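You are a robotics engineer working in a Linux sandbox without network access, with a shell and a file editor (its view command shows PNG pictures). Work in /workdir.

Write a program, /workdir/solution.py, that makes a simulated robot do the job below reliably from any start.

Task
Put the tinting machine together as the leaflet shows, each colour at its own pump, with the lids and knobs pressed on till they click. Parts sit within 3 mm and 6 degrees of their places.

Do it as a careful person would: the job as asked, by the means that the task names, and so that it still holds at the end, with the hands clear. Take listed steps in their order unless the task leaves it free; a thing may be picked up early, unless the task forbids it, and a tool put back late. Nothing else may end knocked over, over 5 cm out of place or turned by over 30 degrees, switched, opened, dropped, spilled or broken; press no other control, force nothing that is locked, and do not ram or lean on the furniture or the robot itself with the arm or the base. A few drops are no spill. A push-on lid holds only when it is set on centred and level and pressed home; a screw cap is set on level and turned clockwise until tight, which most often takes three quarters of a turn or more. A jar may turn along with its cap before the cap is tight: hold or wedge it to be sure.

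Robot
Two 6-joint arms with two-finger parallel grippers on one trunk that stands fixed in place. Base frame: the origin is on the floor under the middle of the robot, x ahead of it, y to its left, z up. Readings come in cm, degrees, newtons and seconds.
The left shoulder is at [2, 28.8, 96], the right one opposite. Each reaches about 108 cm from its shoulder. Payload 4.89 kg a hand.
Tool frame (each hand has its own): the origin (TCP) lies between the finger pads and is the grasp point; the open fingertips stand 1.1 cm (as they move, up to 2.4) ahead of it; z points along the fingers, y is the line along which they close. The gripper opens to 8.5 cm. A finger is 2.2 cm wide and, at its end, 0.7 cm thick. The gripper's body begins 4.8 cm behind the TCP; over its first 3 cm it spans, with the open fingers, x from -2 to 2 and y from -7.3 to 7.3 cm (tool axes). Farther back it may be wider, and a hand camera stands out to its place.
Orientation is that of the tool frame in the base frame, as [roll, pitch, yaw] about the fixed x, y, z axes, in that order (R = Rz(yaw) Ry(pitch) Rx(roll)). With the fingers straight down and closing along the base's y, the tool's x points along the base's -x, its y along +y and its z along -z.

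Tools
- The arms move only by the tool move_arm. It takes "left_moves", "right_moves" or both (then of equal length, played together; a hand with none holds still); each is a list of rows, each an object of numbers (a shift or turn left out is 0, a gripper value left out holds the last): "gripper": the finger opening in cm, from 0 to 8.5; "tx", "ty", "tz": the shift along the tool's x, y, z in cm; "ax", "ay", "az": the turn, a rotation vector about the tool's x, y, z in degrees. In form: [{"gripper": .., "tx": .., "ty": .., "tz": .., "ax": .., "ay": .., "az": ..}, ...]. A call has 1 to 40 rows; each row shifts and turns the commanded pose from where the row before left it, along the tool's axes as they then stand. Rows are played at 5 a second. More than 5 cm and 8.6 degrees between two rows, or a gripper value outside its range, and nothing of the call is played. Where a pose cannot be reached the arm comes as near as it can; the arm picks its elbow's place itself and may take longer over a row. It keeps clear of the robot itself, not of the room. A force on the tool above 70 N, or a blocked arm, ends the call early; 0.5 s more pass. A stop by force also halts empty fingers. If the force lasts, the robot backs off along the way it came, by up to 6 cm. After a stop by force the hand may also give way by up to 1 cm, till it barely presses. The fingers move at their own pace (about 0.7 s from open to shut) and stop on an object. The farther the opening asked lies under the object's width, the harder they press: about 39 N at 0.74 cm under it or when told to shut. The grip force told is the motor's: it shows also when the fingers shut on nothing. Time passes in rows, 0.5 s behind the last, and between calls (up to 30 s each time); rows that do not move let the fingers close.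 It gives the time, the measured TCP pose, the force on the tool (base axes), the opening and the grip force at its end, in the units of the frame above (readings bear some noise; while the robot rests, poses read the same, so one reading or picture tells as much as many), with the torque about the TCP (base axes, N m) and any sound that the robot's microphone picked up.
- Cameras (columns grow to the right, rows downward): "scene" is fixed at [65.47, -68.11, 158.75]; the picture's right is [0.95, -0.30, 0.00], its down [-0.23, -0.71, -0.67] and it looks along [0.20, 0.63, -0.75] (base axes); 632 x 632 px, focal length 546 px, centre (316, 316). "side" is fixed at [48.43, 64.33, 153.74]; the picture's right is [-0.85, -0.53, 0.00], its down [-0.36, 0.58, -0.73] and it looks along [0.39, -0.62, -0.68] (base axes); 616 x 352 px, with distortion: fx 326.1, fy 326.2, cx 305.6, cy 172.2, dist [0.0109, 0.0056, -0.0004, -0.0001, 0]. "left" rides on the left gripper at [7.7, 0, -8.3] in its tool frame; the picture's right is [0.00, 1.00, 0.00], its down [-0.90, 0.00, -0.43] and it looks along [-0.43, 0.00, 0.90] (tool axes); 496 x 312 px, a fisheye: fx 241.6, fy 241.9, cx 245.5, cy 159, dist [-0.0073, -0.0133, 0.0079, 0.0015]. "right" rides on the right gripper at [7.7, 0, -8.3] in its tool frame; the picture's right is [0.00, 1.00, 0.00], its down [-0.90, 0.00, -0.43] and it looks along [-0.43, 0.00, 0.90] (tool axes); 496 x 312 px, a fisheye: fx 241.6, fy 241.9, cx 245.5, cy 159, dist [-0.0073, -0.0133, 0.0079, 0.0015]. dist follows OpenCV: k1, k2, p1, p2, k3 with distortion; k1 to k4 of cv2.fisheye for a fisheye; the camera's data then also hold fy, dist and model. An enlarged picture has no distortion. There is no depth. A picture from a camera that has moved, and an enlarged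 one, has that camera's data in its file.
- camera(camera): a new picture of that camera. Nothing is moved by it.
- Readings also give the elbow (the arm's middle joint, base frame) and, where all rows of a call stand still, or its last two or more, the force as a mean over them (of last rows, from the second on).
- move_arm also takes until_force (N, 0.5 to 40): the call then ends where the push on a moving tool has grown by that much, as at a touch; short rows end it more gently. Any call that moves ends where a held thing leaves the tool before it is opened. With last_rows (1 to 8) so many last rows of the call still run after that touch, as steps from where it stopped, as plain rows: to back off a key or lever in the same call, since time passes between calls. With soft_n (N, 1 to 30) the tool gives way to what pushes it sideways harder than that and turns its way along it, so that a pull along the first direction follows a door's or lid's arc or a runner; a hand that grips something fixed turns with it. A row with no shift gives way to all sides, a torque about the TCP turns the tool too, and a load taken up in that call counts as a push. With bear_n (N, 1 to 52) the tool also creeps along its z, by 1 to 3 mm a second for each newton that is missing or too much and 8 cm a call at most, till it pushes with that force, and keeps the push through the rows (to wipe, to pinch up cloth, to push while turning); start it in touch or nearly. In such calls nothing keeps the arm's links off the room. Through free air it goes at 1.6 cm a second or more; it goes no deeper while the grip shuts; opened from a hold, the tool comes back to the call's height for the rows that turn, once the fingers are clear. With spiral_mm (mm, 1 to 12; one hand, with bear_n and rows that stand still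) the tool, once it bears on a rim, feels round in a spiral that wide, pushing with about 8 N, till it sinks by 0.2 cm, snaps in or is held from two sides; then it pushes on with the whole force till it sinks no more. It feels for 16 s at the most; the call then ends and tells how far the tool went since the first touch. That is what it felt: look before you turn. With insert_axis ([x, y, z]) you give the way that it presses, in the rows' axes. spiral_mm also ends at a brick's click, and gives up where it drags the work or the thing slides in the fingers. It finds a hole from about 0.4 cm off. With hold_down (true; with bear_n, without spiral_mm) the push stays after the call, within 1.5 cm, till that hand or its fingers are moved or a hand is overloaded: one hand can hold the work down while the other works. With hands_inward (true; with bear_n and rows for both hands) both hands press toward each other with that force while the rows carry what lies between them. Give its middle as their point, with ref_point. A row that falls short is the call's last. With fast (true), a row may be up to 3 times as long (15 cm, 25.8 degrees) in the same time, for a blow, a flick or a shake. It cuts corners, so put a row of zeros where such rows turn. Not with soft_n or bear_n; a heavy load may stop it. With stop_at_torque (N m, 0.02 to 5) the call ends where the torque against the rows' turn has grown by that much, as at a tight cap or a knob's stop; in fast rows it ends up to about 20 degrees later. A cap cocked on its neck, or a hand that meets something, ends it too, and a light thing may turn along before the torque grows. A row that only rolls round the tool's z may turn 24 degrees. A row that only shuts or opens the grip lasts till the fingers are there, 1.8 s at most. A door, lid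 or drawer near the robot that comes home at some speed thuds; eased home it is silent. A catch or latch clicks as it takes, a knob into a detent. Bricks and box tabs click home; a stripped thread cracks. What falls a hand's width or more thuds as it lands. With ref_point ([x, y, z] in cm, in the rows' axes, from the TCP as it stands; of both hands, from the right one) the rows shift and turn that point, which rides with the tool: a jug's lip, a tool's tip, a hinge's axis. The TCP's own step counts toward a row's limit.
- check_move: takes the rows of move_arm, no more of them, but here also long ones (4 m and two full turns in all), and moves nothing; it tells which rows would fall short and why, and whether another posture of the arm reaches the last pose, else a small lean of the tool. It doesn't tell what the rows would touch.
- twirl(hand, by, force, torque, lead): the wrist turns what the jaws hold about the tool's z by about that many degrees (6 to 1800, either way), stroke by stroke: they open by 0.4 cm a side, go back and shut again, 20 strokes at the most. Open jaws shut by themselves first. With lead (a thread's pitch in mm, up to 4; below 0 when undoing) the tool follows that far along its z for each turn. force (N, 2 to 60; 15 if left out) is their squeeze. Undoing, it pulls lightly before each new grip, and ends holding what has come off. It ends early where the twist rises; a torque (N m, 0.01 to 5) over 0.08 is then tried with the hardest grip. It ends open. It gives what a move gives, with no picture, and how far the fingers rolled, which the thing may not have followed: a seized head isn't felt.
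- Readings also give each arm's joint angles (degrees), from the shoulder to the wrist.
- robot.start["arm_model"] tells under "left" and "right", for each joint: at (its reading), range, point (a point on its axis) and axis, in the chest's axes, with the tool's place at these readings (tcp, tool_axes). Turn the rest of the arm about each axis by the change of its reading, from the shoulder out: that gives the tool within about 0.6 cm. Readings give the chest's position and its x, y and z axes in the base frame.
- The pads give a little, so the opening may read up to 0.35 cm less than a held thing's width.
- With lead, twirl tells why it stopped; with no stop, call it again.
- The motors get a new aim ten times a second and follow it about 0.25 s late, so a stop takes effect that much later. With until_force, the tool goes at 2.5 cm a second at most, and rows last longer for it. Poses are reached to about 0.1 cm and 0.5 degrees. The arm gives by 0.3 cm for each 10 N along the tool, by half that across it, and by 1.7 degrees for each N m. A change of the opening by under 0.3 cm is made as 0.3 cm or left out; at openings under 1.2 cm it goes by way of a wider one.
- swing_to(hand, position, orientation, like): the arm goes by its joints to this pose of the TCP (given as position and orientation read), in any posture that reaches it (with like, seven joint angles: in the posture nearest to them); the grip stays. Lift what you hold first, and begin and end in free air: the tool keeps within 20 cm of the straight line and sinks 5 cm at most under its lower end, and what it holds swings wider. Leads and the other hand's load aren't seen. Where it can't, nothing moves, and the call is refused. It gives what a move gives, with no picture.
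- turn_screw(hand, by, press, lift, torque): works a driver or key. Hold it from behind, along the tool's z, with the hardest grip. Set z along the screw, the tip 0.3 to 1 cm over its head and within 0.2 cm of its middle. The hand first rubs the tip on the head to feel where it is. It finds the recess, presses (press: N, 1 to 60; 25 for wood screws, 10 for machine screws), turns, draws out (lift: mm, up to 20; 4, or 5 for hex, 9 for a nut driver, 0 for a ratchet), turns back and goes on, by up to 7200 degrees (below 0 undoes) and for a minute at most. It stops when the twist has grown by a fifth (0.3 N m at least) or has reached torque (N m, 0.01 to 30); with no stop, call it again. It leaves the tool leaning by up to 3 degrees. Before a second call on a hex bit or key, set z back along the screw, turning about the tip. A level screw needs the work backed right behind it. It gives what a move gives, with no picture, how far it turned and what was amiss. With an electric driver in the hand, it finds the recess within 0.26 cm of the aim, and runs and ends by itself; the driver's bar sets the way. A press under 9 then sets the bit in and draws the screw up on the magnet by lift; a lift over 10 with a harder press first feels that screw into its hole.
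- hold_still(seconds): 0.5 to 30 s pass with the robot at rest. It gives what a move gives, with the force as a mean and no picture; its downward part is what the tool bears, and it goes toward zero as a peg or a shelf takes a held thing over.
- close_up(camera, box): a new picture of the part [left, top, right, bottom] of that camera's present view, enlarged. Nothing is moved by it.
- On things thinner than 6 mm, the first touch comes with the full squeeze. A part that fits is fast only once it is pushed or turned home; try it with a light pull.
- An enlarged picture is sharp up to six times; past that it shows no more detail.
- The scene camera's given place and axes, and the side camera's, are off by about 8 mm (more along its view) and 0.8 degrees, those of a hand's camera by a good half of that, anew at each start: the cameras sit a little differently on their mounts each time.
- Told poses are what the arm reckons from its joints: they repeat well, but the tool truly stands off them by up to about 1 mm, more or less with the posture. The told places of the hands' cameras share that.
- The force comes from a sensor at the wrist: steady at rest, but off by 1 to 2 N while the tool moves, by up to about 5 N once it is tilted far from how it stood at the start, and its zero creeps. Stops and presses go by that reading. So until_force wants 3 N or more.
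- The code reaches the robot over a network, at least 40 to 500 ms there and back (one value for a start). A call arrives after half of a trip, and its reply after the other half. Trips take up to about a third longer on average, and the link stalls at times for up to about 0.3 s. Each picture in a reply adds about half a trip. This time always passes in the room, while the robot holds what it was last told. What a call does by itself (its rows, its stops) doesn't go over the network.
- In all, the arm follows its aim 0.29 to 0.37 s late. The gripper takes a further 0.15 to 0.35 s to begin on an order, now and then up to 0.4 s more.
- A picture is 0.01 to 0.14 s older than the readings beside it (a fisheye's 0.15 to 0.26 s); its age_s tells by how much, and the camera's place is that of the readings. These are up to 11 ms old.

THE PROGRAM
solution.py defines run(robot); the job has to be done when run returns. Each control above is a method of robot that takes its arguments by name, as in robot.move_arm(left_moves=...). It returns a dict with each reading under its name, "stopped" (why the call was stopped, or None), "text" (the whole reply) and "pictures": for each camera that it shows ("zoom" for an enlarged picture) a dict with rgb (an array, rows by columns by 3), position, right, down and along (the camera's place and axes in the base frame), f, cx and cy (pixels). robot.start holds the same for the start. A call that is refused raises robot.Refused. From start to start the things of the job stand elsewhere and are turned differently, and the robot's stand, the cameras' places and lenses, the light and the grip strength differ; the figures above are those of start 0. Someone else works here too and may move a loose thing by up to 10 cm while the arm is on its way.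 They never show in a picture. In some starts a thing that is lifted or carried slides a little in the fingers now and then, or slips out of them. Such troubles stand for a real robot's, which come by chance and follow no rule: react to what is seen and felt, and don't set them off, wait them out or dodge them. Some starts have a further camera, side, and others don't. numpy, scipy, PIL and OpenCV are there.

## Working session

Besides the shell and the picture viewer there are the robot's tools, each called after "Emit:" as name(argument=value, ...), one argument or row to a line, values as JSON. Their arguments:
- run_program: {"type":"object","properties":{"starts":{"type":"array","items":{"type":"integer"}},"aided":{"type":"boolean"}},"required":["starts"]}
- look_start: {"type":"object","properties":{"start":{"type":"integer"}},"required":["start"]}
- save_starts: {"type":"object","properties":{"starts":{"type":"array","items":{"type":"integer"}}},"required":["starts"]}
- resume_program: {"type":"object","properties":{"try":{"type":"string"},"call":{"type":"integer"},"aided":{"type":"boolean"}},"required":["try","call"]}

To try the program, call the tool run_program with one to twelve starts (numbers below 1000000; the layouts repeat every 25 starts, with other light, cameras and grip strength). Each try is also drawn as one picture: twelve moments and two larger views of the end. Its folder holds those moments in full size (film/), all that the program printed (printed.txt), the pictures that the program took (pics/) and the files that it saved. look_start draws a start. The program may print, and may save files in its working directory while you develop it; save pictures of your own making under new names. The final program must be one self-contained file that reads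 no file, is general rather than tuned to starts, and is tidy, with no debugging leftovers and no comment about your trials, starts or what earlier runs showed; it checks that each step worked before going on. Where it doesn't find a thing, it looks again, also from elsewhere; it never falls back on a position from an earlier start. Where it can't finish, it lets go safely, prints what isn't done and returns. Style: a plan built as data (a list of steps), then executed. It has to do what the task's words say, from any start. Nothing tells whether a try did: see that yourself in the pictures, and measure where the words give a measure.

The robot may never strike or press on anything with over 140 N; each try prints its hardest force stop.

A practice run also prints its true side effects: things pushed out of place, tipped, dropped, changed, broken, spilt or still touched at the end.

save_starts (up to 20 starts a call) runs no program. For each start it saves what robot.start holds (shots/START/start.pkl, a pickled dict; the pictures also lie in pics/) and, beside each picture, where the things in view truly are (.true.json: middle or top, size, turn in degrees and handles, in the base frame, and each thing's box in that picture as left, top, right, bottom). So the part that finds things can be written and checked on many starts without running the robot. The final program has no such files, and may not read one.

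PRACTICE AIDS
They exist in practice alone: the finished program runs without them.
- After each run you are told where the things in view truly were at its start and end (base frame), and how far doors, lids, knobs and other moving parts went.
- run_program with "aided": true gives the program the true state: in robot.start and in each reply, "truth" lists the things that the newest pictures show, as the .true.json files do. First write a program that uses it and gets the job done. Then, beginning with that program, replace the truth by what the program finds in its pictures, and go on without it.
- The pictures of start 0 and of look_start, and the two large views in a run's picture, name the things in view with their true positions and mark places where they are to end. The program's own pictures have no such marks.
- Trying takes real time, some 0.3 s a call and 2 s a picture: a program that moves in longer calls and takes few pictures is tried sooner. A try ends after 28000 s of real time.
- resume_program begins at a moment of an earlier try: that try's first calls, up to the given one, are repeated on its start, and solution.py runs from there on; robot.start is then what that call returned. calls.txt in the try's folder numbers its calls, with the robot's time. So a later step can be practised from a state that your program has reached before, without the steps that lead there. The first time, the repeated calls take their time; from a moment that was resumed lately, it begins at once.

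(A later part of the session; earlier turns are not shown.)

```bash
cd /workdir; grep -E "TROUBLE|pressing|play|heard" runs/028_start654324/trace.txt | cut -c1-260 | tail -80
```

```text
 541.2      play {'grip': 6} [ 75.08   2.8  100.2 ] z [ 0.15 -0.05 -0.99] F [ 0.6  0.4 -0.4] M [-0.05, 0.06, -0.04] w 6.04
 583.3    pressing left cost 1.6 (array([84.27,  1.03, 94.17]), 'z', array([ 0.3 , -0.12, -0.95]), 'q', array([ 19.,  49.,  56., 124.,  89.,  -6.]), 'part', array([84.04,  1.18, 90.3 ]))
 586.0      play {'grip': 2.6} [84.29  1.03 96.64] z [ 0.3  -0.12 -0.95] F [0.6 0.8 1.2] M [-0.09, 0.07, -0.04] w 2.6
 587.6      play {} [84.21  1.05 95.17] z [ 0.29 -0.12 -0.95] F [1.2 0.5 1. ] M [-0.05, 0.17, -0.05] w 2.6
 589.0      play {} [84.29  1.03 95.17] z [ 0.3  -0.13 -0.94] F [0.6 0.7 0.8] M [-0.05, 0.09, -0.02] w 2.6
 593.0        move_arm {'until_force': 38} STOP None heard snap F [-3.7, 2.6, 22.2] at [84.49, 0.94, 94.03]
 593.0      play {'until_force': 38} [84.49  0.94 94.03] z [ 0.3  -0.13 -0.94] F [-3.7  2.6 22.2] M [-0.08, 0.27, -0.05] w 2.64
 595.0      play {} [84.34  1.   95.75] z [ 0.29 -0.12 -0.95] F [0.3 0.6 0.3] M [-0.08, 0.01, -0.04] w 2.6
 597.3      play {'grip': 6} [82.51  1.8  99.85] z [ 0.29 -0.12 -0.95] F [0.7 0.1 0.1] M [0.01, 0.06, -0.02] w 6.0
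 636.0    pressing left cost 2.1 (array([92.74, -0.45, 94.01]), 'z', array([ 0.44, -0.19, -0.88]), 'q', array([ 17.,  59.,  41., 129.,  87.,  -6.]), 'part', array([92.93, -0.49, 90.14]))
 638.4      play {'grip': 2.6} [92.74 -0.44 96.5 ] z [ 0.44 -0.18 -0.88] F [0.4 0.4 0.3] M [-0.04, 0.01, -0.04] w 2.64
 640.0      play {} [92.74 -0.46 94.97] z [ 0.44 -0.2  -0.88] F [0.2 0.4 1. ] M [-0.03, 0.05, -0.02] w 2.64
 644.0        move_arm {'until_force': 38} STOP None heard snap F [-5.2, -0.1, 21.1] at [92.91, -0.64, 93.93]
 644.0      play {'until_force': 38} [92.91 -0.64 93.93] z [ 0.45 -0.19 -0.87] F [-5.2 -0.1 21.1] M [-0.12, 0.14, 0.0] w 2.68
 646.0      play {} [92.93 -0.46 95.66] z [ 0.44 -0.18 -0.88] F [0.1 0.6 0.4] M [-0.07, -0.05, -0.06] w 2.64
 648.3      play {'grip': 6} [90.13  0.7  99.25] z [ 0.44 -0.19 -0.88] F [0.4 1.  0.3] M [-0.1, -0.01, -0.09] w 6.04
 691.9    pressing right cost 0.7 (array([75.91,  3.11, 97.11]), 'z', array([ 0.14,  0.09, -0.99]), 'q', array([ 23.,  44.,  56., 110.,  88.,  -3.]), 'part', array([75.26,  2.9 , 92.69]))
 694.5      play {'grip': 0.0} [75.97  3.13 99.6 ] z [ 0.14  0.09 -0.99] F [ 0.2 -0.4  0.2] M [0.05, 0.02, 0.03] w 0.0
 696.2      play {} [75.89  3.15 98.13] z [ 0.14  0.09 -0.99] F [-0.6 -0.5 -0.1] M [0.06, -0.09, 0.03] w 0.0
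 700.2        move_arm {'until_force': 38} STOP None heard snap F [-1.4, -1.8, 21.9] at [76.01, 3.15, 96.86]
 700.2      play {'until_force': 38} [76.01  3.15 96.86] z [ 0.15  0.1  -0.98] F [-1.4 -1.8 21.9] M [0.1, 0.13, 0.05] w 0.0
 702.2      play {} [75.94  3.19 98.76] z [ 0.14  0.09 -0.99] F [-1.1 -1.6 -0.7] M [0.23, -0.18, 0.01] w 0.0
 704.4      play {'grip': 6} [ 74.98   2.51 103.05] z [ 0.14  0.09 -0.99] F [-0.3 -1.  -0.5] M [0.13, -0.06, 0.02] w 6.0
 738.8    pressing right cost 0.9 (array([84.31,  1.2 , 97.03]), 'z', array([ 0.32,  0.11, -0.94]), 'q', array([ 20.,  50.,  51., 120.,  90.,   5.]), 'part', array([84.06,  1.23, 92.53]))
 740.8      play {'grip': 0.0} [84.24  1.22 99.58] z [ 0.32  0.11 -0.94] F [-1.3 -1.3  0.4] M [0.16, -0.15, 0.06] w 0.0
 742.4      play {} [84.34  1.17 98.  ] z [ 0.32  0.11 -0.94] F [-1.  -1.3 -0.1] M [0.17, -0.15, 0.08] w 0.0
 746.4        move_arm {'until_force': 38} STOP None heard snap F [-2.5, -5.1, 21.4] at [84.57, 1.29, 96.86]
 746.4      play {'until_force': 38} [84.57  1.29 96.86] z [ 0.32  0.11 -0.94] F [-2.5 -5.1 21.4] M [0.31, -0.05, 0.15] w 0.0
 748.5      play {} [84.37  1.22 98.67] z [ 0.3   0.11 -0.95] F [-1.6 -1.  -0.5] M [0.13, -0.25, 0.04] w 0.0
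 750.7      play {'grip': 6} [ 82.41   0.59 102.7 ] z [ 0.32  0.11 -0.94] F [-0.7 -1.  -0.3] M [0.13, -0.1, 0.07] w 6.04
 788.2    pressing right cost 1.4 (array([92.78, -0.61, 96.87]), 'z', array([ 0.44,  0.23, -0.87]), 'q', array([ 16.,  57.,  42., 128.,  84.,  -8.]), 'part', array([92.97, -0.41, 92.37]))
 790.7      play {'grip': 0.0} [92.73 -0.68 99.32] z [ 0.44  0.23 -0.87] F [-0.6 -1.7  0. ] M [0.21, -0.1, 0.13] w 0.0
 792.3      play {} [92.82 -0.62 97.86] z [ 0.44  0.23 -0.87] F [-0.7 -1.6  0.1] M [0.18, -0.1, 0.12] w 0.0
 796.3      play {'until_force': 38} [93.05 -0.44 96.79] z [ 0.45  0.23 -0.86] F [-2.7 -3.6 20.3] M [0.2, -0.29, 0.08] w 0.0
 799.4        move_arm {'until_force': 20} STOP stopped in row 12 (right hand): the force on the tool changed by as mu heard None F [-1.9, -2.3, 4.8] at [93.37, -0.39, 96.89]
 799.4      play {'until_force': 20} [93.37 -0.39 96.89] z [ 0.46  0.24 -0.85] F [-1.9 -2.3  4.8] M [0.24, -0.09, 0.16] w 0.0
 802.2      play {'rest': 10, 'bear_n': 50} [95.5   0.65 96.76] z [ 0.5   0.25 -0.83] F [ 3.7 -1.1 51.6] M [0.37, -0.64, 0.08] w 0.0
 804.5      play {} [92.82 -0.58 96.86] z [ 0.4   0.22 -0.89] F [ 1.5 -1.3  7. ] M [0.2, -0.16, 0.08] w 0.0
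 807.1      play {'grip': 6} [ 90.14  -1.96 101.53] z [ 0.43  0.23 -0.87] F [-0.9 -1.6  0.1] M [0.22, -0.13, 0.1] w 6.0
 807.1 TROUBLE mount knob 3 of 3: it does not click
 838.0    pressing right cost 1.4 (array([92.79, -0.67, 96.87]), 'z', array([ 0.44,  0.23, -0.87]), 'q', array([ 16.,  57.,  42., 128.,  84.,  -8.]), 'part', array([92.98, -0.47, 92.37]))
 840.6      play {'grip': 0.0} [92.78 -0.75 99.31] z [ 0.44  0.23 -0.87] F [-1.2 -2.  -0.3] M [0.26, -0.18, 0.12] w 0.0
 842.2      play {} [92.81 -0.59 97.81] z [ 0.44  0.23 -0.87] F [-1.7 -1.6  0.1] M [0.19, -0.23, 0.08] w 0.0
 843.6      play {} [92.78 -0.7  97.91] z [ 0.44  0.24 -0.87] F [-1.1 -2.   0. ] M [0.24, -0.16, 0.11] w 0.0
 847.7      play {'until_force': 38} [93.09 -0.52 96.79] z [ 0.45  0.23 -0.86] F [-1.5 -3.9 20.4] M [0.19, -0.09, 0.14] w 0.0
 850.7        move_arm {'until_force': 20} STOP stopped in row 12 (right hand): the force on the tool changed by as mu heard None F [-2.3, -2.5, 4.5] at [93.36, -0.42, 96.9]
 850.7      play {'until_force': 20} [93.36 -0.42 96.9 ] z [ 0.46  0.24 -0.86] F [-2.3 -2.5  4.5] M [0.26, -0.19, 0.13] w 0.0
 853.5      play {'rest': 10, 'bear_n': 50} [95.47  0.61 96.81] z [ 0.5   0.25 -0.83] F [ 4.4 -2.2 52.1] M [0.4, -0.48, 0.16] w 0.0
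 855.7      play {} [92.87 -0.69 96.83] z [ 0.4   0.22 -0.89] F [ 1.1 -1.8  8. ] M [0.2, -0.12, 0.1] w 0.0
 858.3      play {'grip': 6} [ 90.1   -2.01 101.63] z [ 0.43  0.23 -0.87] F [-1.1 -1.2 -0.8] M [0.18, -0.18, 0.08] w 6.04
 858.3 TROUBLE mount knob 3 of 3: it does not click
 887.4    pressing right cost 1.4 (array([92.78, -0.61, 96.87]), 'z', array([ 0.44,  0.23, -0.87]), 'q', array([ 16.,  57.,  42., 128.,  84.,  -8.]), 'part', array([92.97, -0.41, 92.37]))
 890.1      play {'grip': 0.0} [92.79 -0.63 99.38] z [ 0.44  0.23 -0.87] F [-1.5 -1.6  0. ] M [0.2, -0.2, 0.09] w 0.0
 891.7      play {} [92.79 -0.65 97.87] z [ 0.43  0.23 -0.87] F [-1.4 -2.2 -0.1] M [0.26, -0.19, 0.15] w 0.0
 895.8      play {'until_force': 38} [93.08 -0.42 96.78] z [ 0.45  0.24 -0.86] F [-2.2 -2.8 20.4] M [0.13, -0.17, 0.08] w 0.0
 898.8        move_arm {'until_force': 20} STOP stopped in row 12 (right hand): the force on the tool changed by as mu heard None F [-2.3, -1.3, 3.8] at [93.35, -0.32, 96.89]
 898.8      play {'until_force': 20} [93.35 -0.32 96.89] z [ 0.46  0.24 -0.86] F [-2.3 -1.3  3.8] M [0.13, -0.19, 0.05] w 0.0
 901.6      play {'rest': 10, 'bear_n': 50} [95.45  0.75 96.79] z [ 0.5   0.26 -0.83] F [ 3.8 -1.1 51.8] M [0.38, -0.56, 0.12] w 0.0
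 903.8      play {} [92.82 -0.57 96.84] z [ 0.4   0.22 -0.89] F [ 1.1 -1.5  6.5] M [0.26, -0.2, 0.12] w 0.0
 906.4      play {'grip': 6} [ 90.16  -2.03 101.6 ] z [ 0.43  0.24 -0.87] F [-1.3 -1.8 -0.8] M [0.25, -0.23, 0.09] w 5.97
 906.4 TROUBLE mount knob 3 of 3: it does not click
 939.7    pressing right cost 1.4 (array([92.76, -0.61, 96.87]), 'z', array([ 0.44,  0.23, -0.87]), 'q', array([ 16.,  57.,  42., 128.,  84.,  -8.]), 'part', array([92.95, -0.41, 92.37]))
 942.4      play {'grip': 0.0} [92.78 -0.61 99.38] z [ 0.44  0.23 -0.87] F [-1.3 -1.5 -0.1] M [0.18, -0.17, 0.09] w 0.0
 944.0      play {} [92.77 -0.62 97.87] z [ 0.44  0.23 -0.87] F [-0.7 -0.9 -0.9] M [0.14, -0.15, 0.08] w 0.0
 948.0      play {'until_force': 38} [93.04 -0.42 96.78] z [ 0.44  0.24 -0.86] F [-2.5 -3.7 20. ] M [0.2, -0.12, 0.15] w 0.0
 951.0        move_arm {'until_force': 20} STOP stopped in row 11 (right hand): the force on the tool changed by as mu heard None F [-2.0, -1.5, 3.5] at [93.29, -0.4, 96.88]
 951.0      play {'until_force': 20} [93.29 -0.4  96.88] z [ 0.46  0.24 -0.86] F [-2.  -1.5  3.5] M [0.19, -0.18, 0.1] w 0.0
 953.8      play {'rest': 10, 'bear_n': 50} [95.3   0.65 96.81] z [ 0.5   0.25 -0.83] F [ 3.5 -1.2 52. ] M [0.31, -0.53, 0.1] w 0.0
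 956.0      play {} [92.83 -0.57 96.83] z [ 0.4   0.22 -0.89] F [ 0.1 -1.1  8.5] M [0.1, -0.13, 0.04] w 0.0
 958.6      play {'grip': 6} [ 90.18  -1.98 101.53] z [ 0.43  0.23 -0.87] F [-1.6 -1.7 -0.3] M [0.22, -0.23, 0.09] w 6.0
 958.6 TROUBLE mount knob 3 of 3: it does not click
 987.8    pressing right cost 1.4 (array([92.77, -0.63, 96.87]), 'z', array([ 0.44,  0.23, -0.87]), 'q', array([ 16.,  57.,  42., 128.,  84.,  -8.]), 'part', array([92.96, -0.43, 92.37]))
 989.8      play {'grip': 0.0} [92.72 -0.67 99.33] z [ 0.44  0.23 -0.87] F [-1.2 -1.  -0.2] M [0.14, -0.17, 0.07] w 0.0
 991.4      play {} [92.84 -0.61 97.91] z [ 0.44  0.23 -0.87] F [-1.3 -1.5  0.3] M [0.19, -0.16, 0.09] w 0.0
 992.9      play {} [92.74 -0.65 97.84] z [ 0.44  0.23 -0.87] F [-1.6 -0.8 -0.5] M [0.13, -0.24, 0.04] w 0.0
 996.9        move_arm {'until_force': 38} STOP None heard snap F [-3.6, -3.6, 20.9] at [93.06, -0.46, 96.82]
 996.9      play {'until_force': 38} [93.06 -0.46 96.82] z [ 0.45  0.23 -0.86] F [-3.6 -3.6 20.9] M [0.16, -0.16, 0.11] w 0.0
 998.9      play {} [92.85 -0.57 98.45] z [ 0.42  0.23 -0.88] F [-1.6 -1.3 -0.7] M [0.19, -0.27, 0.07] w 0.0
1001.1      play {'grip': 6} [ 90.18  -2.06 102.01] z [ 0.44  0.23 -0.87] F [-0.7 -1.  -0.4] M [0.15, -0.12, 0.07] w 5.97
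1045.6        move_arm {'until_force': 6} STOP stopped in row 7 (right hand): the force on the tool changed by as muc heard None F [-0.9, 0.3, 1.0] at [82.61, -5.07, 91.18]
```

```bash
cd /workdir; grep -E "TROUBLE|pressing|play|heard" runs/028_start124/trace.txt | cut -c1-260 | tail -60
```

```text
 153.9        move_arm {'until_force': 6} STOP stopped in row 7 (left hand): the force on the tool changed by as much heard None F [1.4, 0.9, 3.2] at [92.48, -0.05, 90.5]
 355.3        move_arm {'until_force': 6} STOP stopped in row 6 (right hand): the force on the tool changed by as muc heard None F [-0.7, 0.9, 1.1] at [95.73, -23.84, 85.02]
 356.7 TROUBLE mount paddle 3 of 3: something is in the fingers' way
 402.7        move_arm {'until_force': 4} STOP stopped in row 20 (right hand): the force on the tool changed by as mu heard None F [0.7, 0.2, 1.3] at [74.76, 12.7, 84.56]
 493.1        move_arm {'until_force': 6} STOP stopped in row 8 (left hand): the force on the tool changed by as much heard None F [0.5, 0.5, 1.6] at [68.06, 21.45, 83.5]
 494.5 TROUBLE mount lid 1 of 3: something is in the fingers' way
 546.0    pressing left cost 1.3 (array([75.88,  2.64, 94.21]), 'z', array([ 0.14, -0.05, -0.99]), 'q', array([ 20.,  41.,  66., 116.,  90.,  -3.]), 'part', array([75.21,  2.97, 90.43]))
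 548.8      play {'grip': 2.6} [75.96  2.64 96.7 ] z [ 0.14 -0.04 -0.99] F [ 0.6 -0.1  0.8] M [0.0, 0.08, -0.01] w 2.6
 550.4      play {} [75.87  2.67 95.2 ] z [ 0.15 -0.05 -0.99] F [0.  0.  1.3] M [0.0, 0.01, 0.0] w 2.55
 554.5        move_arm {'until_force': 38} STOP None heard snap F [-3.7, 1.7, 24.9] at [75.91, 2.5, 94.01]
 554.5      play {'until_force': 38} [75.91  2.5  94.01] z [ 0.14 -0.05 -0.99] F [-3.7  1.7 24.9] M [0.0, 0.33, 0.0] w 2.69
 556.5      play {} [75.93  2.64 95.87] z [ 0.15 -0.05 -0.99] F [ 0.1 -0.3  0.2] M [0.03, 0.01, -0.03] w 2.6
 558.8      play {'grip': 6} [ 75.04   2.98 100.1 ] z [ 0.15 -0.05 -0.99] F [0.7 0.3 0.2] M [-0.04, 0.07, -0.04] w 6.0
 593.0    pressing left cost 1.6 (array([84.28,  1.15, 94.13]), 'z', array([ 0.3 , -0.12, -0.95]), 'q', array([ 19.,  49.,  56., 124.,  89.,  -5.]), 'part', array([84.04,  1.3 , 90.26]))
 595.8      play {'grip': 2.6} [84.27  1.14 96.66] z [ 0.3  -0.12 -0.95] F [0.4 0.4 2. ] M [-0.04, 0.1, -0.04] w 2.65
 597.4      play {} [84.28  1.13 95.18] z [ 0.3  -0.12 -0.95] F [0.1 0.2 1.5] M [-0.01, 0.03, -0.01] w 2.6
 601.5        move_arm {'until_force': 38} STOP None heard snap F [-5.0, 2.5, 25.6] at [84.39, 1.05, 94.1]
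 601.5      play {'until_force': 38} [84.39  1.05 94.1 ] z [ 0.31 -0.12 -0.94] F [-5.   2.5 25.6] M [0.02, 0.31, 0.0] w 2.69
 603.5      play {} [84.44  1.1  95.57] z [ 0.29 -0.11 -0.95] F [0.9 0.2 1.1] M [-0.02, 0.12, -0.06] w 2.55
 605.8      play {'grip': 6} [82.44  1.88 99.86] z [ 0.3  -0.12 -0.95] F [ 0.5 -0.2  1.2] M [0.03, 0.07, -0.03] w 6.07
 643.3    pressing left cost 2.1 (array([92.75, -0.32, 93.97]), 'z', array([ 0.45, -0.18, -0.88]), 'q', array([ 17.,  59.,  41., 129.,  88.,  -5.]), 'part', array([92.93, -0.36, 90.1 ]))
 645.8      play {'grip': 2.6} [92.72 -0.27 96.42] z [ 0.45 -0.18 -0.88] F [0.6 0.8 1.8] M [-0.07, 0.12, -0.08] w 2.6
 647.4      play {} [92.71 -0.26 94.96] z [ 0.45 -0.18 -0.88] F [0.8 0.  1.6] M [0.02, 0.13, -0.04] w 2.6
 648.9      play {} [92.81 -0.4  94.95] z [ 0.44 -0.18 -0.88] F [0.8 0.7 1.6] M [-0.07, 0.13, -0.09] w 2.6
 650.3      play {} [92.73 -0.25 94.99] z [ 0.44 -0.18 -0.88] F [1.  0.3 1.8] M [-0.01, 0.16, -0.08] w 2.6
 654.4        move_arm {'until_force': 38} STOP None heard snap F [-5.5, 1.6, 23.9] at [92.97, -0.49, 93.98]
 654.4      play {'until_force': 38} [92.97 -0.49 93.98] z [ 0.45 -0.18 -0.87] F [-5.5  1.6 23.9] M [-0.17, 0.27, -0.16] w 2.65
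 656.5      play {} [92.87 -0.36 95.48] z [ 0.44 -0.17 -0.88] F [0.4 0.8 0.9] M [-0.09, 0.03, -0.09] w 2.6
 658.8      play {'grip': 6} [90.06  0.82 99.25] z [ 0.45 -0.18 -0.88] F [0.8 0.4 1.6] M [-0.02, 0.12, -0.09] w 6.0
 697.0    pressing right cost 0.7 (array([75.9 ,  3.03, 97.08]), 'z', array([ 0.15,  0.07, -0.99]), 'q', array([ 23.,  44.,  56., 110.,  90.,   7.]), 'part', array([75.2 ,  2.92, 92.66]))
 699.1      play {'grip': 0.0} [75.89  3.06 99.62] z [ 0.15  0.06 -0.99] F [ 0.6  0.5 -0.4] M [-0.07, 0.04, 0.01] w 0.0
 700.8      play {} [75.9   3.04 98.12] z [ 0.15  0.07 -0.99] F [ 0.9  0.7 -0.3] M [-0.09, 0.11, 0.0] w 0.0
 704.8        move_arm {'until_force': 38} STOP None heard snap F [-0.7, -0.4, 24.1] at [76.07, 3.13, 96.87]
 704.8      play {'until_force': 38} [76.07  3.13 96.87] z [ 0.16  0.07 -0.99] F [-0.7 -0.4 24.1] M [-0.11, 0.24, 0.01] w 0.0
 706.9      play {} [75.85  3.04 98.66] z [ 0.15  0.07 -0.99] F [ 0.4  0.3 -1.3] M [-0.02, 0.01, -0.01] w 0.0
 709.2      play {'grip': 6} [ 75.02   2.62 103.03] z [ 0.14  0.07 -0.99] F [ 0.7  0.5 -0.7] M [-0.05, 0.08, -0.01] w 6.05
 742.9    pressing right cost 0.9 (array([84.29,  1.31, 96.99]), 'z', array([ 0.31,  0.12, -0.94]), 'q', array([ 20.,  50.,  51., 120.,  90.,   4.]), 'part', array([84.04,  1.33, 92.49]))
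 745.2      play {'grip': 0.0} [84.23  1.24 99.49] z [ 0.32  0.12 -0.94] F [ 0.5  0.8 -0.8] M [-0.08, -0.03, -0.02] w 0.0
 746.8      play {} [84.32  1.32 97.93] z [ 0.32  0.12 -0.94] F [ 0.2  1.3 -0.7] M [-0.15, -0.05, -0.04] w 0.0
 748.3      play {} [84.32  1.32 98.04] z [ 0.31  0.11 -0.94] F [ 0.6  0.9 -1. ] M [-0.09, 0.01, -0.04] w 0.0
 749.8      play {} [84.25  1.36 98.04] z [ 0.31  0.11 -0.94] F [ 0.5  1.  -1.1] M [-0.09, -0.01, -0.03] w 0.0
 753.8        move_arm {'until_force': 38} STOP None heard snap F [-2.5, -0.1, 22.7] at [84.53, 1.34, 96.9]
 753.8      play {'until_force': 38} [84.53  1.34 96.9 ] z [ 0.32  0.12 -0.94] F [-2.5 -0.1 22.7] M [-0.18, 0.08, -0.04] w 0.0
 755.9      play {} [84.29  1.37 98.5 ] z [ 0.3   0.11 -0.95] F [ 0.5  0.8 -1.3] M [-0.07, -0.02, -0.04] w 0.0
 758.1      play {'grip': 6} [ 82.47   0.55 102.64] z [ 0.31  0.11 -0.94] F [ 0.3  1.1 -1.2] M [-0.12, -0.04, -0.05] w 6.05
 798.8    pressing right cost 1.4 (array([92.75, -0.54, 96.82]), 'z', array([ 0.43,  0.24, -0.87]), 'q', array([ 16.,  57.,  42., 128.,  83.,  -9.]), 'part', array([92.94, -0.33, 92.33]))
 800.9      play {'grip': 0.0} [92.71 -0.58 99.35] z [ 0.43  0.24 -0.87] F [ 0.   1.3 -1.6] M [-0.07, -0.16, -0.08] w 0.0
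 802.6      play {} [92.83 -0.53 97.78] z [ 0.43  0.24 -0.87] F [ 0.5  1.5 -0.6] M [-0.14, 0.0, -0.05] w 0.0
 804.0      play {} [92.74 -0.51 97.82] z [ 0.43  0.24 -0.87] F [ 0.3  1.5 -1.1] M [-0.12, -0.05, -0.07] w 0.0
 808.1        move_arm {'until_force': 38} STOP None heard snap F [-3.5, -1.0, 21.2] at [93.07, -0.41, 96.82]
 808.1      play {'until_force': 38} [93.07 -0.41 96.82] z [ 0.44  0.24 -0.86] F [-3.5 -1.  21.2] M [-0.11, -0.12, -0.09] w 0.0
 810.1      play {} [92.88 -0.44 98.32] z [ 0.42  0.24 -0.87] F [-0.1  1.4 -1.7] M [-0.08, -0.14, -0.08] w 0.0
 812.4      play {'grip': 6} [ 90.11  -1.98 102.05] z [ 0.43  0.24 -0.87] F [ 0.2  1.4 -1.4] M [-0.1, -0.1, -0.06] w 6.0
 855.1        move_arm {'until_force': 6} STOP stopped in row 8 (right hand): the force on the tool changed by as muc heard None F [1.1, 0.7, 0.2] at [82.55, -5.15, 91.19]
 895.8        move_arm {'until_force': 6} STOP stopped in row 7 (right hand): the force on the tool changed by as muc heard None F [1.3, 0.2, -0.3] at [73.91, -3.27, 91.45]
 925.3        move_arm {'until_force': 5} STOP stopped in row 10 (right hand): the force on the tool changed by as mu heard None F [0.5, 1.4, -1.7] at [90.87, -7.05, 95.06]
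 944.2        move_arm {'until_force': 6} STOP stopped in row 8 (right hand): the force on the tool changed by as muc heard None F [0.7, 0.6, 0.3] at [90.86, -7.08, 90.35]
```

```bash
cd /workdir; cat dev/p8_job.py
```

```text
# ------------------------------------------------------------------ the job

AROUND = np.array([[-14, -9, 17], [-3, 0, 19], [-14, 9, 17]])    # places to look at a thing from


class Job:
    def __init__(self, robot):
        self.sounds = []    # what was heard since the hand set out for the last part
        self.hands = [Hand(robot, side, self.sounds) for side in SIDES]
        self.bench = Bench()
        self.planner = Planner(self.bench, self.hands)
        self.scans = 0

    # -------------------------------------------------------------- getting about

    def park(self, hand):
        """Draws a hand back to its own side, out of the other's way."""
        rest = frame(hand.chain.base * [1, 1.25, 1] + [34, 0, 20], leaning(0, 0))
        if gap(hand.pose, rest)[0] > 2:
            hand.play(self.bench.way(hand, rest, hand.width), rest=0)

    def travel(self, hand, goal, width=None):
        for other in self.hands:
            if other is not hand:
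                self.park(other)
        if not hand.play(self.bench.way(hand, goal, hand.width if width is None else width), grip=width) or hand.lost():
            raise Trouble("the part slipped out" if hand.lost() else "the hand was stopped on its way")

    def look(self, hand, eye, target, half_angle=32, azimuth=0, lean=0):
        """Takes the empty hand's camera to a place, or as near as it gets, for a picture of the target."""
        for pose in hand.viewpoints(np.array(eye, float), target, azimuth, lean)[:200]:
            if self.bench.slack(hand, pose[None], 8.5)[0] > 1.0:
                self.travel(hand, pose, 8.5)
                return hand.picture(target, half_angle)
        raise Trouble("no place to look from")

    def nearest_hand(self, point):
        return min(self.hands, key=lambda hand: np.linalg.norm(hand.chain.base - point))

    # -------------------------------------------------------------- finding the things

    def find_machine(self):
        """Looks for the machine from high above, from one place after another."""
        machine, (low, high) = self.bench.machine, WORK_AREA
        x, z = (low[0] + high[0]) / 2, high[2] + 24
        for y in (-4, 18, -24):
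            target = np.array([x, y, low[2] + 8])
            view = self.look(self.nearest_hand(target), [x - 15, y, z], target, 36)
            turns = turn(np.outer(np.arange(0, 360, 8), UP))
            _, pose = Volume([view], low, high, 1.0).search(machine.shape, turns, 12, 1)[0]
            pose = fit(machine.shape, pose, [view], (1.2, 1, 0.8, 0.6, 0.4, 0.3, 0.2, 0.1), [3, 3, 3, 1, 1, 8])
            if likeness(machine.shape, pose, [view]).edges > 0.35:
                return frame(pose[:3, 3], axes_from(UP, pose[:3, 0]))
        raise Trouble("the machine was not found")

    def scan(self, hand):
        """Pictures of a hand's half of the bench, from other places each time."""
        middle = (self.bench.machine if self.bench.tray.pose is None else self.bench.tray).pose[:3, 3]
        side, stagger = np.sign(hand.chain.base[1]), self.scans * 3.7 % 10
        rows = zip(side * (np.arange(5, 56, 10) - stagger), itertools.cycle(((-14, 0), (-3, 7))))
        return [self.look(hand, middle + [eye, y, 32], middle + [aim, y, 1]) for y, (eye, aim) in rows]

    def survey(self):
        """Finds the machine, calibrates the cameras on it, and finds the tray and the parts."""
        bench, machine = self.bench, self.bench.machine
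        machine.pose = self.find_machine()
        bench.floor = machine.pose[2, 3] + TALLEST
        centre, close, wide = apply(machine.pose, UP), [], []
        for hand in reversed(self.hands):
            side = np.sign(hand.chain.base[1])
            close += [self.look(hand, centre + offset, centre, 34, azimuth, lean) for offset, azimuth, lean in (
                ([-4, 12 * side, 24], -60 * side, 5), ([-3, 3 * side, 25], 0, -10), ([-20, 0, 20], 0, 32),
                ([-7, -9 * side, 24], 45 * side, 10))]
            wide += self.scan(hand)
        calibrate([hand.camera for hand in self.hands], machine, close)
        if likeness(machine.shape, machine.pose, close).edges < 0.35:
            raise Trouble("the pictures of the machine do not agree")
        bench.read_colours(close)
        bench.find_tray(close + wide)
        bench.find_parts(close + wide, *bench.tray.pose[:2, 3] + PARTS_AREA)
        if any(part.pose is None for part in bench.parts):
            self.search_everywhere()
        bench.floor = bench.table

    def locate_machine(self):
        bench, machine = self.bench, self.bench.machine
        pose = self.find_machine()
        centre = apply(pose, UP)
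        views = [self.look(self.nearest_hand(centre), centre + offset, centre, 34) for offset in AROUND * [1, 1, 1.5]]
        bench.move_machine(fit(machine.shape, pose, views, (0.8, 0.6) + COARSE, (2, 2, 1, 1, 1, 8)))
        machine.doubt = False

    def search_everywhere(self):
        self.scans += 1
        views = [view for hand in self.hands for view in self.scan(hand)]
        self.bench.forget_absent(views)
        self.bench.find_parts(views, *self.bench.tray.pose[:2, 3] + PARTS_AREA, rise=ON_DECK)

    def search_near(self, point, radius):
        """Looks again at the parts within so many cm of a point."""
        bench, hand = self.bench, self.nearest_hand(point)
        target = np.r_[point[:2], max(point[2], bench.table + 2)]
        views = [self.look(hand, target + offset + 0.6 * radius * UP, target, min(13 + 1.5 * radius, 35))
                 for offset in AROUND]
        bench.forget_absent(views)
        rise = ON_LIDS if bench.machine.distance(target[None])[0] < radius - 3 else ON_DECK
        bench.find_parts(views, point[:2] - radius - 5, point[:2] + radius + 5, rise)

    def search_seats(self, part):
        """Looks whether a part has dropped into a free seat near the place where it was last."""
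        for station in self.bench.free_stations(part):
            seat = part.kind.seat_pose(self.bench.machine.pose, station)
            middle = apply(seat, part.shape.middle)
            if np.linalg.norm((middle - apply(part.last, part.shape.middle))[:2]) < 4.5:
                views = [self.look(self.nearest_hand(middle), middle + offset, middle, 20) for offset in AROUND]
                for spin in SPINS[:9:3]:
                    part.pose = frame(seat[:3, 3], axes_from(seat[:3, 2], part.last[:3, 0] + [1e-3, 0, 0])) @ spin
                    if self.seated(part, views):
                        part.station = station
                        return True
                part.pose = None
        return False

    def locate(self, part):
        """Looks for a part around the place where it was last, in ever wider circles, and for any other
        that is then missed."""
        wanted = [other for other in self.bench.parts if other is part or other.pose is not None]
        part.forget()
        if part.last is not None and self.search_seats(part):
            return
        for radius in (3, 13) if part.last is not None else ():
            self.search_near(apply(part.last, part.shape.middle), radius)
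            if all(other.pose is not None for other in wanted):
                break
        else:
            self.search_everywhere()
        if part.pose is None:
            raise Trouble(f"a {part.kind.name} was not found")

    # -------------------------------------------------------------- measuring

    def sight_part(self, hand, part):
        """Corrects a part's pose by a last look before it is gripped. Returns how well it was seen."""
        view, others = hand.picture(part.middle, 26), self.bench.near(part.middle, 12, part, self.bench.tray)
        spread = LEVEL if self.bench.stands_on_tray(part) else (0.12, 0.12, 0.12, 1.5, 1.5, 3)
        pose = fit(part.shape, part.pose, [view], COARSE[1:], spread, others)
        like = likeness(part.shape, pose, [view], others)
        if like.edges > TRACED:
            part.pose = pose
        return like

    def sight_hold(self, hand, view):
        """Corrects how the part sits in the hand. A slide or a swing is believed only if it fits clearly better
        than the hold as it was taken. Returns how well the part was seen."""
        part, taken, found = hand.holding, hand.pose @ hand.taken, []
        axis, pinch = taken[:3, 2], apply(hand.pose, [0, 0, fingertip(hand.width) - 0.7])
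        pivot = frame(taken[:3, 3] + axis * np.dot(pinch - taken[:3, 3], axis),
                      axes_from(axis, np.cross(hand.pose[:3, 1], axis)))
        slips = itertools.product([SLID], (0, -0.5, 0.5, -1.1, -1.8), (0, -12, 12))
        for spread, slide, swing in [(HELD, 0, 0), *slips]:
            start = pivot @ frame(slide * UP, turn([0, swing, 0]))
            pose = fit(part.shape, start @ inverse(pivot) @ taken, [view], COARSE[2:], spread, pivot=start)
            like = likeness(part.shape, pose, [view])
            chance = 1 if spread == HELD else 0.9 * np.exp(-(angle_between(pose[:3, 2], axis) / 28) ** 2)
            found.append((chance * like.evidence / like.length, like, pose))
        _, like, pose = max(found, key=lambda row: row[0])
        if like.edges > TRACED:
            part.pose, hand.held = pose, inverse(hand.pose) @ pose
        return like

    def sight_machine(self, hand, views):
        """Corrects the machine's place, with a further picture if these miss it. Returns its pose as they show it."""
        bench, machine = self.bench, self.bench.machine
        others = bench.near(machine.middle, 15, machine, bench.tray)
        for again in (False, True):
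            views = [hand.picture(machine.middle, 40)] if again else views
            pose = fit(machine.shape, machine.pose, views, COARSE, (0.5, 0.5, 0.1, 0.15, 0.15, 2), others)
            if likeness(machine.shape, pose, views, others).edges > TRACED:
                bench.move_machine(pose)
                return pose
        machine.doubt = True
        raise Trouble("the machine is not where it was")

    def sight_seat(self, hand, view, station):
        """The pose that the held part has in its seat, as this picture shows the machine and the part's guides,
        and how far to the side of that it has to enter."""
        bench, kind, pose = self.bench, hand.holding.kind, self.sight_machine(hand, [view])
        seat, centres = kind.seat_pose(pose, station), []
        for guide in (bench.mounted(name, station) for name in kind.guides):
            place = fit(guide.shape, shifted(guide.pose, UP * (pose[2, 3] - bench.machine.pose[2, 3])), [view], FINE,
                        (0.1, 0.1, 0.03, 0.3, 0.3, 4), bench.near(guide.middle, 15, guide, bench.tray))
            seat[:2, 3] = apply(place, guide.shape.height * UP)[:2]
            centres.append(seat[:3, 3].copy())
        return seat, centres[0] - centres[-1] if centres else np.zeros(3)

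    def seated(self, part, views):
        """Whether pictures show a mounted part in its seat."""
        others = self.bench.near(part.middle, 15, part, self.bench.tray)
        pose = fit(part.shape, part.pose, views, COARSE[1:], (0.12, 0.12, 0.5, 2, 2, 10), others)
        like = likeness(part.shape, pose, views, others)
        return (like.edges > TRACED and like.paint > 0.08
                and gap(pose, part.pose)[0] < 0.5 and angle_between(pose[:3, 2], UP) < 5)

    # -------------------------------------------------------------- handling

    def pick(self, move):
        hand, part = move.hand, move.part
        grasp = inverse(part.pose) @ move.pick
        self.sounds.clear()
        self.bench.setbacks.append(move.pick)
        self.travel(hand, backed(move.pick, HOVER), move.width + PLAY)
        part.doubt = True
        if self.sight_part(hand, part).edges < TRACED and np.linalg.norm(part.middle - part.missed) > 0.5:
            part.missed = part.middle    # if it is found here again, it was only hidden
            raise Trouble("the part is not seen where it was")
        goal = part.pose @ grasp
        hand.settle(backed(goal, HOVER))
        if not (hand.feel(backed(goal, 1), 6, 0.5) and hand.feel(goal, 6)):
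            hand.slide(backed(hand.pose, 0.12))
            if gap(hand.pose, goal)[0] > 0.5 and contact(part.kind, move.width, inverse(part.pose) @ hand.pose) < 0.6:
                raise Trouble("something is in the fingers' way")
        hand.take(part, move.width)
        self.bench.setbacks.pop()
        self.lift(hand)

    def lift(self, hand):
        """Raises the held part straight up till it is clear of everything."""
        rises = np.arange(2, 11.0)
        points = apply(hand.holding.pose, hand.holding.shape.skin) + rises[:, None, None] * UP
        clear = self.bench.room(points, hand.holding).min(1) > 0.3
        hand.feel(shifted(hand.pose, rises[np.argmax(clear)] * UP), 25, 0.5)

    def line_up(self, hand, station, tool):
        """Holds the part over its seat and looks at both. Returns the tool's pose that seats it,
        and how far to the side of that it enters."""
        part = hand.holding
        rise = part.kind.entry + ABOVE
        for _ in range(3):
            seat = part.kind.seat_pose(self.bench.machine.pose, station)
            self.travel(hand, shifted(hand.tool_for(seat, tool), rise * UP))
            view = hand.picture(seat[:3, 3] + (rise - 0.5) * UP, 36)
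            if self.sight_hold(hand, view).edges < TRACED:
                raise Trouble("the part is not seen in the hand")
            seat, aside = self.sight_seat(hand, view, station)
            tool = hand.tool_for(seat, tool)
            if self.bench.slack(hand, np.array([tool, shifted(tool, rise * UP)]), hand.width, part).min() < -0.35:
                tool = self.planner.leave(hand, [seat], rise).drop
                if tool is None:
                    break
            elif gap(hand.pose, tool)[1] < 6:
                return tool, aside
        raise Trouble("the part sits badly in the hand")

    def thread(self, hand, tool, aside, search):
        """Lowers the held part toward its seat, feeling round for the way in if asked. A part that clicks is left
        just above its catch. Returns whether it is in."""
        kind = hand.holding.kind
        hand.slide(shifted(tool, aside + (kind.entry + ABOVE) * UP), 1.0)
        hand.slide(shifted(tool, aside + (kind.entry + 0.5) * UP), 1.0)
        hand.settle(shifted(tool, aside + (kind.entry + 0.5) * UP))
        entered = hand.feel(shifted(tool, aside + max(kind.entry - 1.3, 0.4) * UP), 5)
        if not entered and search:
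            hand.play(np.empty((0, 4, 4)), bear_n=9, spiral_mm=4, insert_axis=(-hand.pose[2, :3]).tolist())
            tool, entered = shifted(hand.pose, (tool[2, 3] - hand.pose[2, 3]) * UP - aside), True
        if entered and hand.feel(shifted(tool, 0.35 * UP), 10, 0.4):
            if not kind.press:
                hand.feel(shifted(tool, -0.35 * UP), 6)
            elif hand.pose[2, 3] - tool[2, 3] > 0.47:
                hand.feel(shifted(tool, 0.15 * UP), 6)
        return hand.pose[2, 3] - tool[2, 3] < kind.short or self.clicked()

    def insert(self, move):
        hand, part, tool = move.hand, move.part, move.drop
        for attempt in range(4):
            tool, aside = self.line_up(hand, move.station, tool)
            if self.thread(hand, tool, aside, search=attempt > 0):
                break
            hand.feel(shifted(hand.pose, (tool[2, 3] + part.kind.entry + ABOVE - hand.pose[2, 3]) * UP), 25, 0.5)
        else:
            raise Trouble("the part does not go in")
        hand.let_go()
        seat = part.kind.seat_pose(self.bench.machine.pose, move.station)
        part.pose, part.station = frame(seat[:3, 3], axes_from(seat[:3, 2], part.pose[:3, 0])), move.station
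        hand.slide(backed(hand.pose, HOVER), 1.0)

    def set_down(self, move):
        hand, part, tool = move.hand, move.part, move.hand.tool_for(move.goal, move.drop)
        self.travel(hand, shifted(tool, 2.5 * UP))
        hand.feel(shifted(tool, -0.8 * UP), 4)
        hand.let_go()
        part.doubt = True
        hand.slide(backed(hand.pose, HOVER), 1.0)

    def put_aside(self, hand):
        """Sets the held part down in a way that it can rest in, or else in any way."""
        part = hand.holding
        self.lift(hand)
        for tilts in (part.kind.rests, (0, 90), (30, 60, 120, 150, 180)):
            move = self.planner.leave(hand, self.planner.rest_poses(part, hand, tilts))
            if np.isfinite(move.cost):
                return self.set_down(move)
        raise Trouble("no place to set the part down")

    def clicked(self):
        return "snap" in str(self.sounds)

    def press(self, hand, part):
        """Presses a part home with the fingertips in one stroke, then harder, until it clicks."""
        cost, tool = self.planner.pressing(hand, part)
        if np.isinf(cost):
            raise Trouble("no room to press")
        self.travel(hand, shifted(tool, 2.5 * UP), part.kind.press[1])
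        hand.settle(shifted(tool, 1.0 * UP))
        give = unit(-UP - tool[:3, 2] * tool[2, 2])    # the arm gives this way under an upright force
        touch = shifted(tool, 0.15 * UP)
        hand.play(np.r_[straight(hand.pose, touch, 5), straight(touch, shifted(touch, 1.7 * give), 9)], until_force=38)
        if not self.clicked():
            hand.feel(shifted(hand.pose, 2.4 * give), 20)
        if not self.clicked():
            hand.play(np.empty((0, 4, 4)), rest=10, bear_n=50)
        hand.slide(shifted(tool, 3 * UP), 1.0)
        hand.slide(backed(tool, HOVER), 1.0, grip=6)
        if not self.clicked():
            part.station, part.doubt = None, False
            raise Trouble("it does not click")

    def check(self, hand, part):
        """Makes sure that a mounted part is in its seat, with a second look if the first leaves doubt."""
        views = [hand.picture(part.middle, 30)]
        for offset in (None, [-14, 9, 15], [-12, -9, 17]):
            if offset:
                views = views[1:] + [self.look(hand, part.middle + offset, part.middle, 20)]
            if self.seated(part, views):
                return
        part.unmount()
        raise Trouble(f"a {part.kind.name} is not in its seat")

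    def secure(self, hand, part):
        """Checks a part that has been put in its seat, and presses it home if it is one that clicks."""
        self.check(hand, part)
        if part.kind.press and not self.clicked():
            self.press(hand, part)
            self.check(hand, part)
        part.done = True

    def advance(self, loose):
        """Mounts one of these parts, or sets it down for a better grip. What lies on the machine goes first."""
        loose = [part for part in loose if self.bench.over_deck(part.middle)] or loose
        move = self.planner.next_move([(part, station) for part in loose for station in self.bench.free_stations(part)])
        self.pick(move)
        if move.station is None:
            self.set_down(move)
        else:
            self.insert(move)
            self.secure(move.hand, move.part)

    def make_room(self):
        """Takes away the parts that would be out of reach behind the mounted ones."""
        for part in self.bench.parts:
            beside = part.pose is not None and self.bench.machine.distance(part.middle[None])[0] < 14
            if beside and part.kind is not CANISTER and self.planner.shut_in(part):
                self.locate(part)
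                move = self.planner.removal(part)
                if move.part:
                    self.pick(move)
                    self.set_down(move)
                    self.locate(part)

    def mount(self, kind, count):
        """Goes on until so many parts of a kind are mounted."""
        parts = [part for part in self.bench.parts if part.kind is kind]
        for _ in range(16):
            if self.bench.machine.doubt:
                self.locate_machine()
            if sum(part.done for part in parts) >= count:
                return
            placed = [part for part in parts if part.station is not None and not part.done]
            loose = [part for part in parts if part.station is None]
            unsure = [part for part in loose if part.pose is None or part.doubt]
            if placed:
                self.secure(self.nearest_hand(placed[0].middle), placed[0])
            elif unsure:
                self.locate(unsure[0])
            else:
                self.advance(loose)
        raise Trouble("no grip was found that mounts it")

    def inspect(self):
        """A last look at the parts on top, which also vouch for those under them. What an earlier look found out of
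        its seat is mounted again first."""
        for kind in KINDS:
            self.mount(kind, 3)
        centre = apply(self.bench.machine.pose, 8 * UP)
        hand = self.nearest_hand(centre)
        views = [self.look(hand, centre + offset, centre, 34) for offset in AROUND * [1, 1, 1.2]]
        self.sight_machine(hand, views)
        for part in self.bench.parts:
            if part.kind in (LID, KNOB, PLUNGER) and not self.seated(part, views):
                self.check(hand, part)

    def free_hands(self):
        """After a trouble: sets down what is held, or looks for what was lost, and backs away."""
        for hand in self.hands:
            hand.play(np.empty((0, 4, 4)))
            part = hand.holding
            if hand.lost():
                hand.holding, part.doubt = None, True
                part.pose = shifted(part.pose, (self.bench.table + 3 - part.middle[2]) * UP)
            elif part:
                self.put_aside(hand)
            if self.bench.slack(hand, hand.pose[None], hand.width)[0] < 1:
                hand.feel(backed(hand.pose, 4), 25, 0.5)

    def withdraw(self):
        for hand in self.hands:
            self.park(hand)


@dataclass
class Step:
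    name: str
    action: object
    arguments: tuple = ()
    attempts: int = 6


PLAN = ([Step("survey the bench", Job.survey, attempts=3), Step("make room", Job.make_room)]
        + [Step(f"mount {kind.name} {count} of 3", Job.mount, (kind, count)) for kind in KINDS for count in (1, 2, 3)]
        + [Step("inspect the machine", Job.inspect, attempts=4), Step("take the hands away", Job.withdraw, attempts=2)])


def attempt(job, step):
    """Carries out a step, freeing the hands and trying again after a trouble. Returns whether it is done."""
    for count in range(step.attempts):
        try:
            if count:
                job.free_hands()
            step.action(job, *step.arguments)
            return True
        except Exception as trouble:    # a refused call or an unusable picture must not leave a part in the hand
            print(f"{step.name}: {trouble}")
    return False


def run(robot):
    job = Job(robot)
    for index, step in enumerate(PLAN):
        if not attempt(job, step):
            attempt(job, Step("let go", Job.free_hands, attempts=2))
            undone = PLAN[index:-1] if attempt(job, PLAN[-1]) else PLAN[index:]
            print("Not done:", "; ".join(step.name for step in undone) or "nothing")
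            return
```

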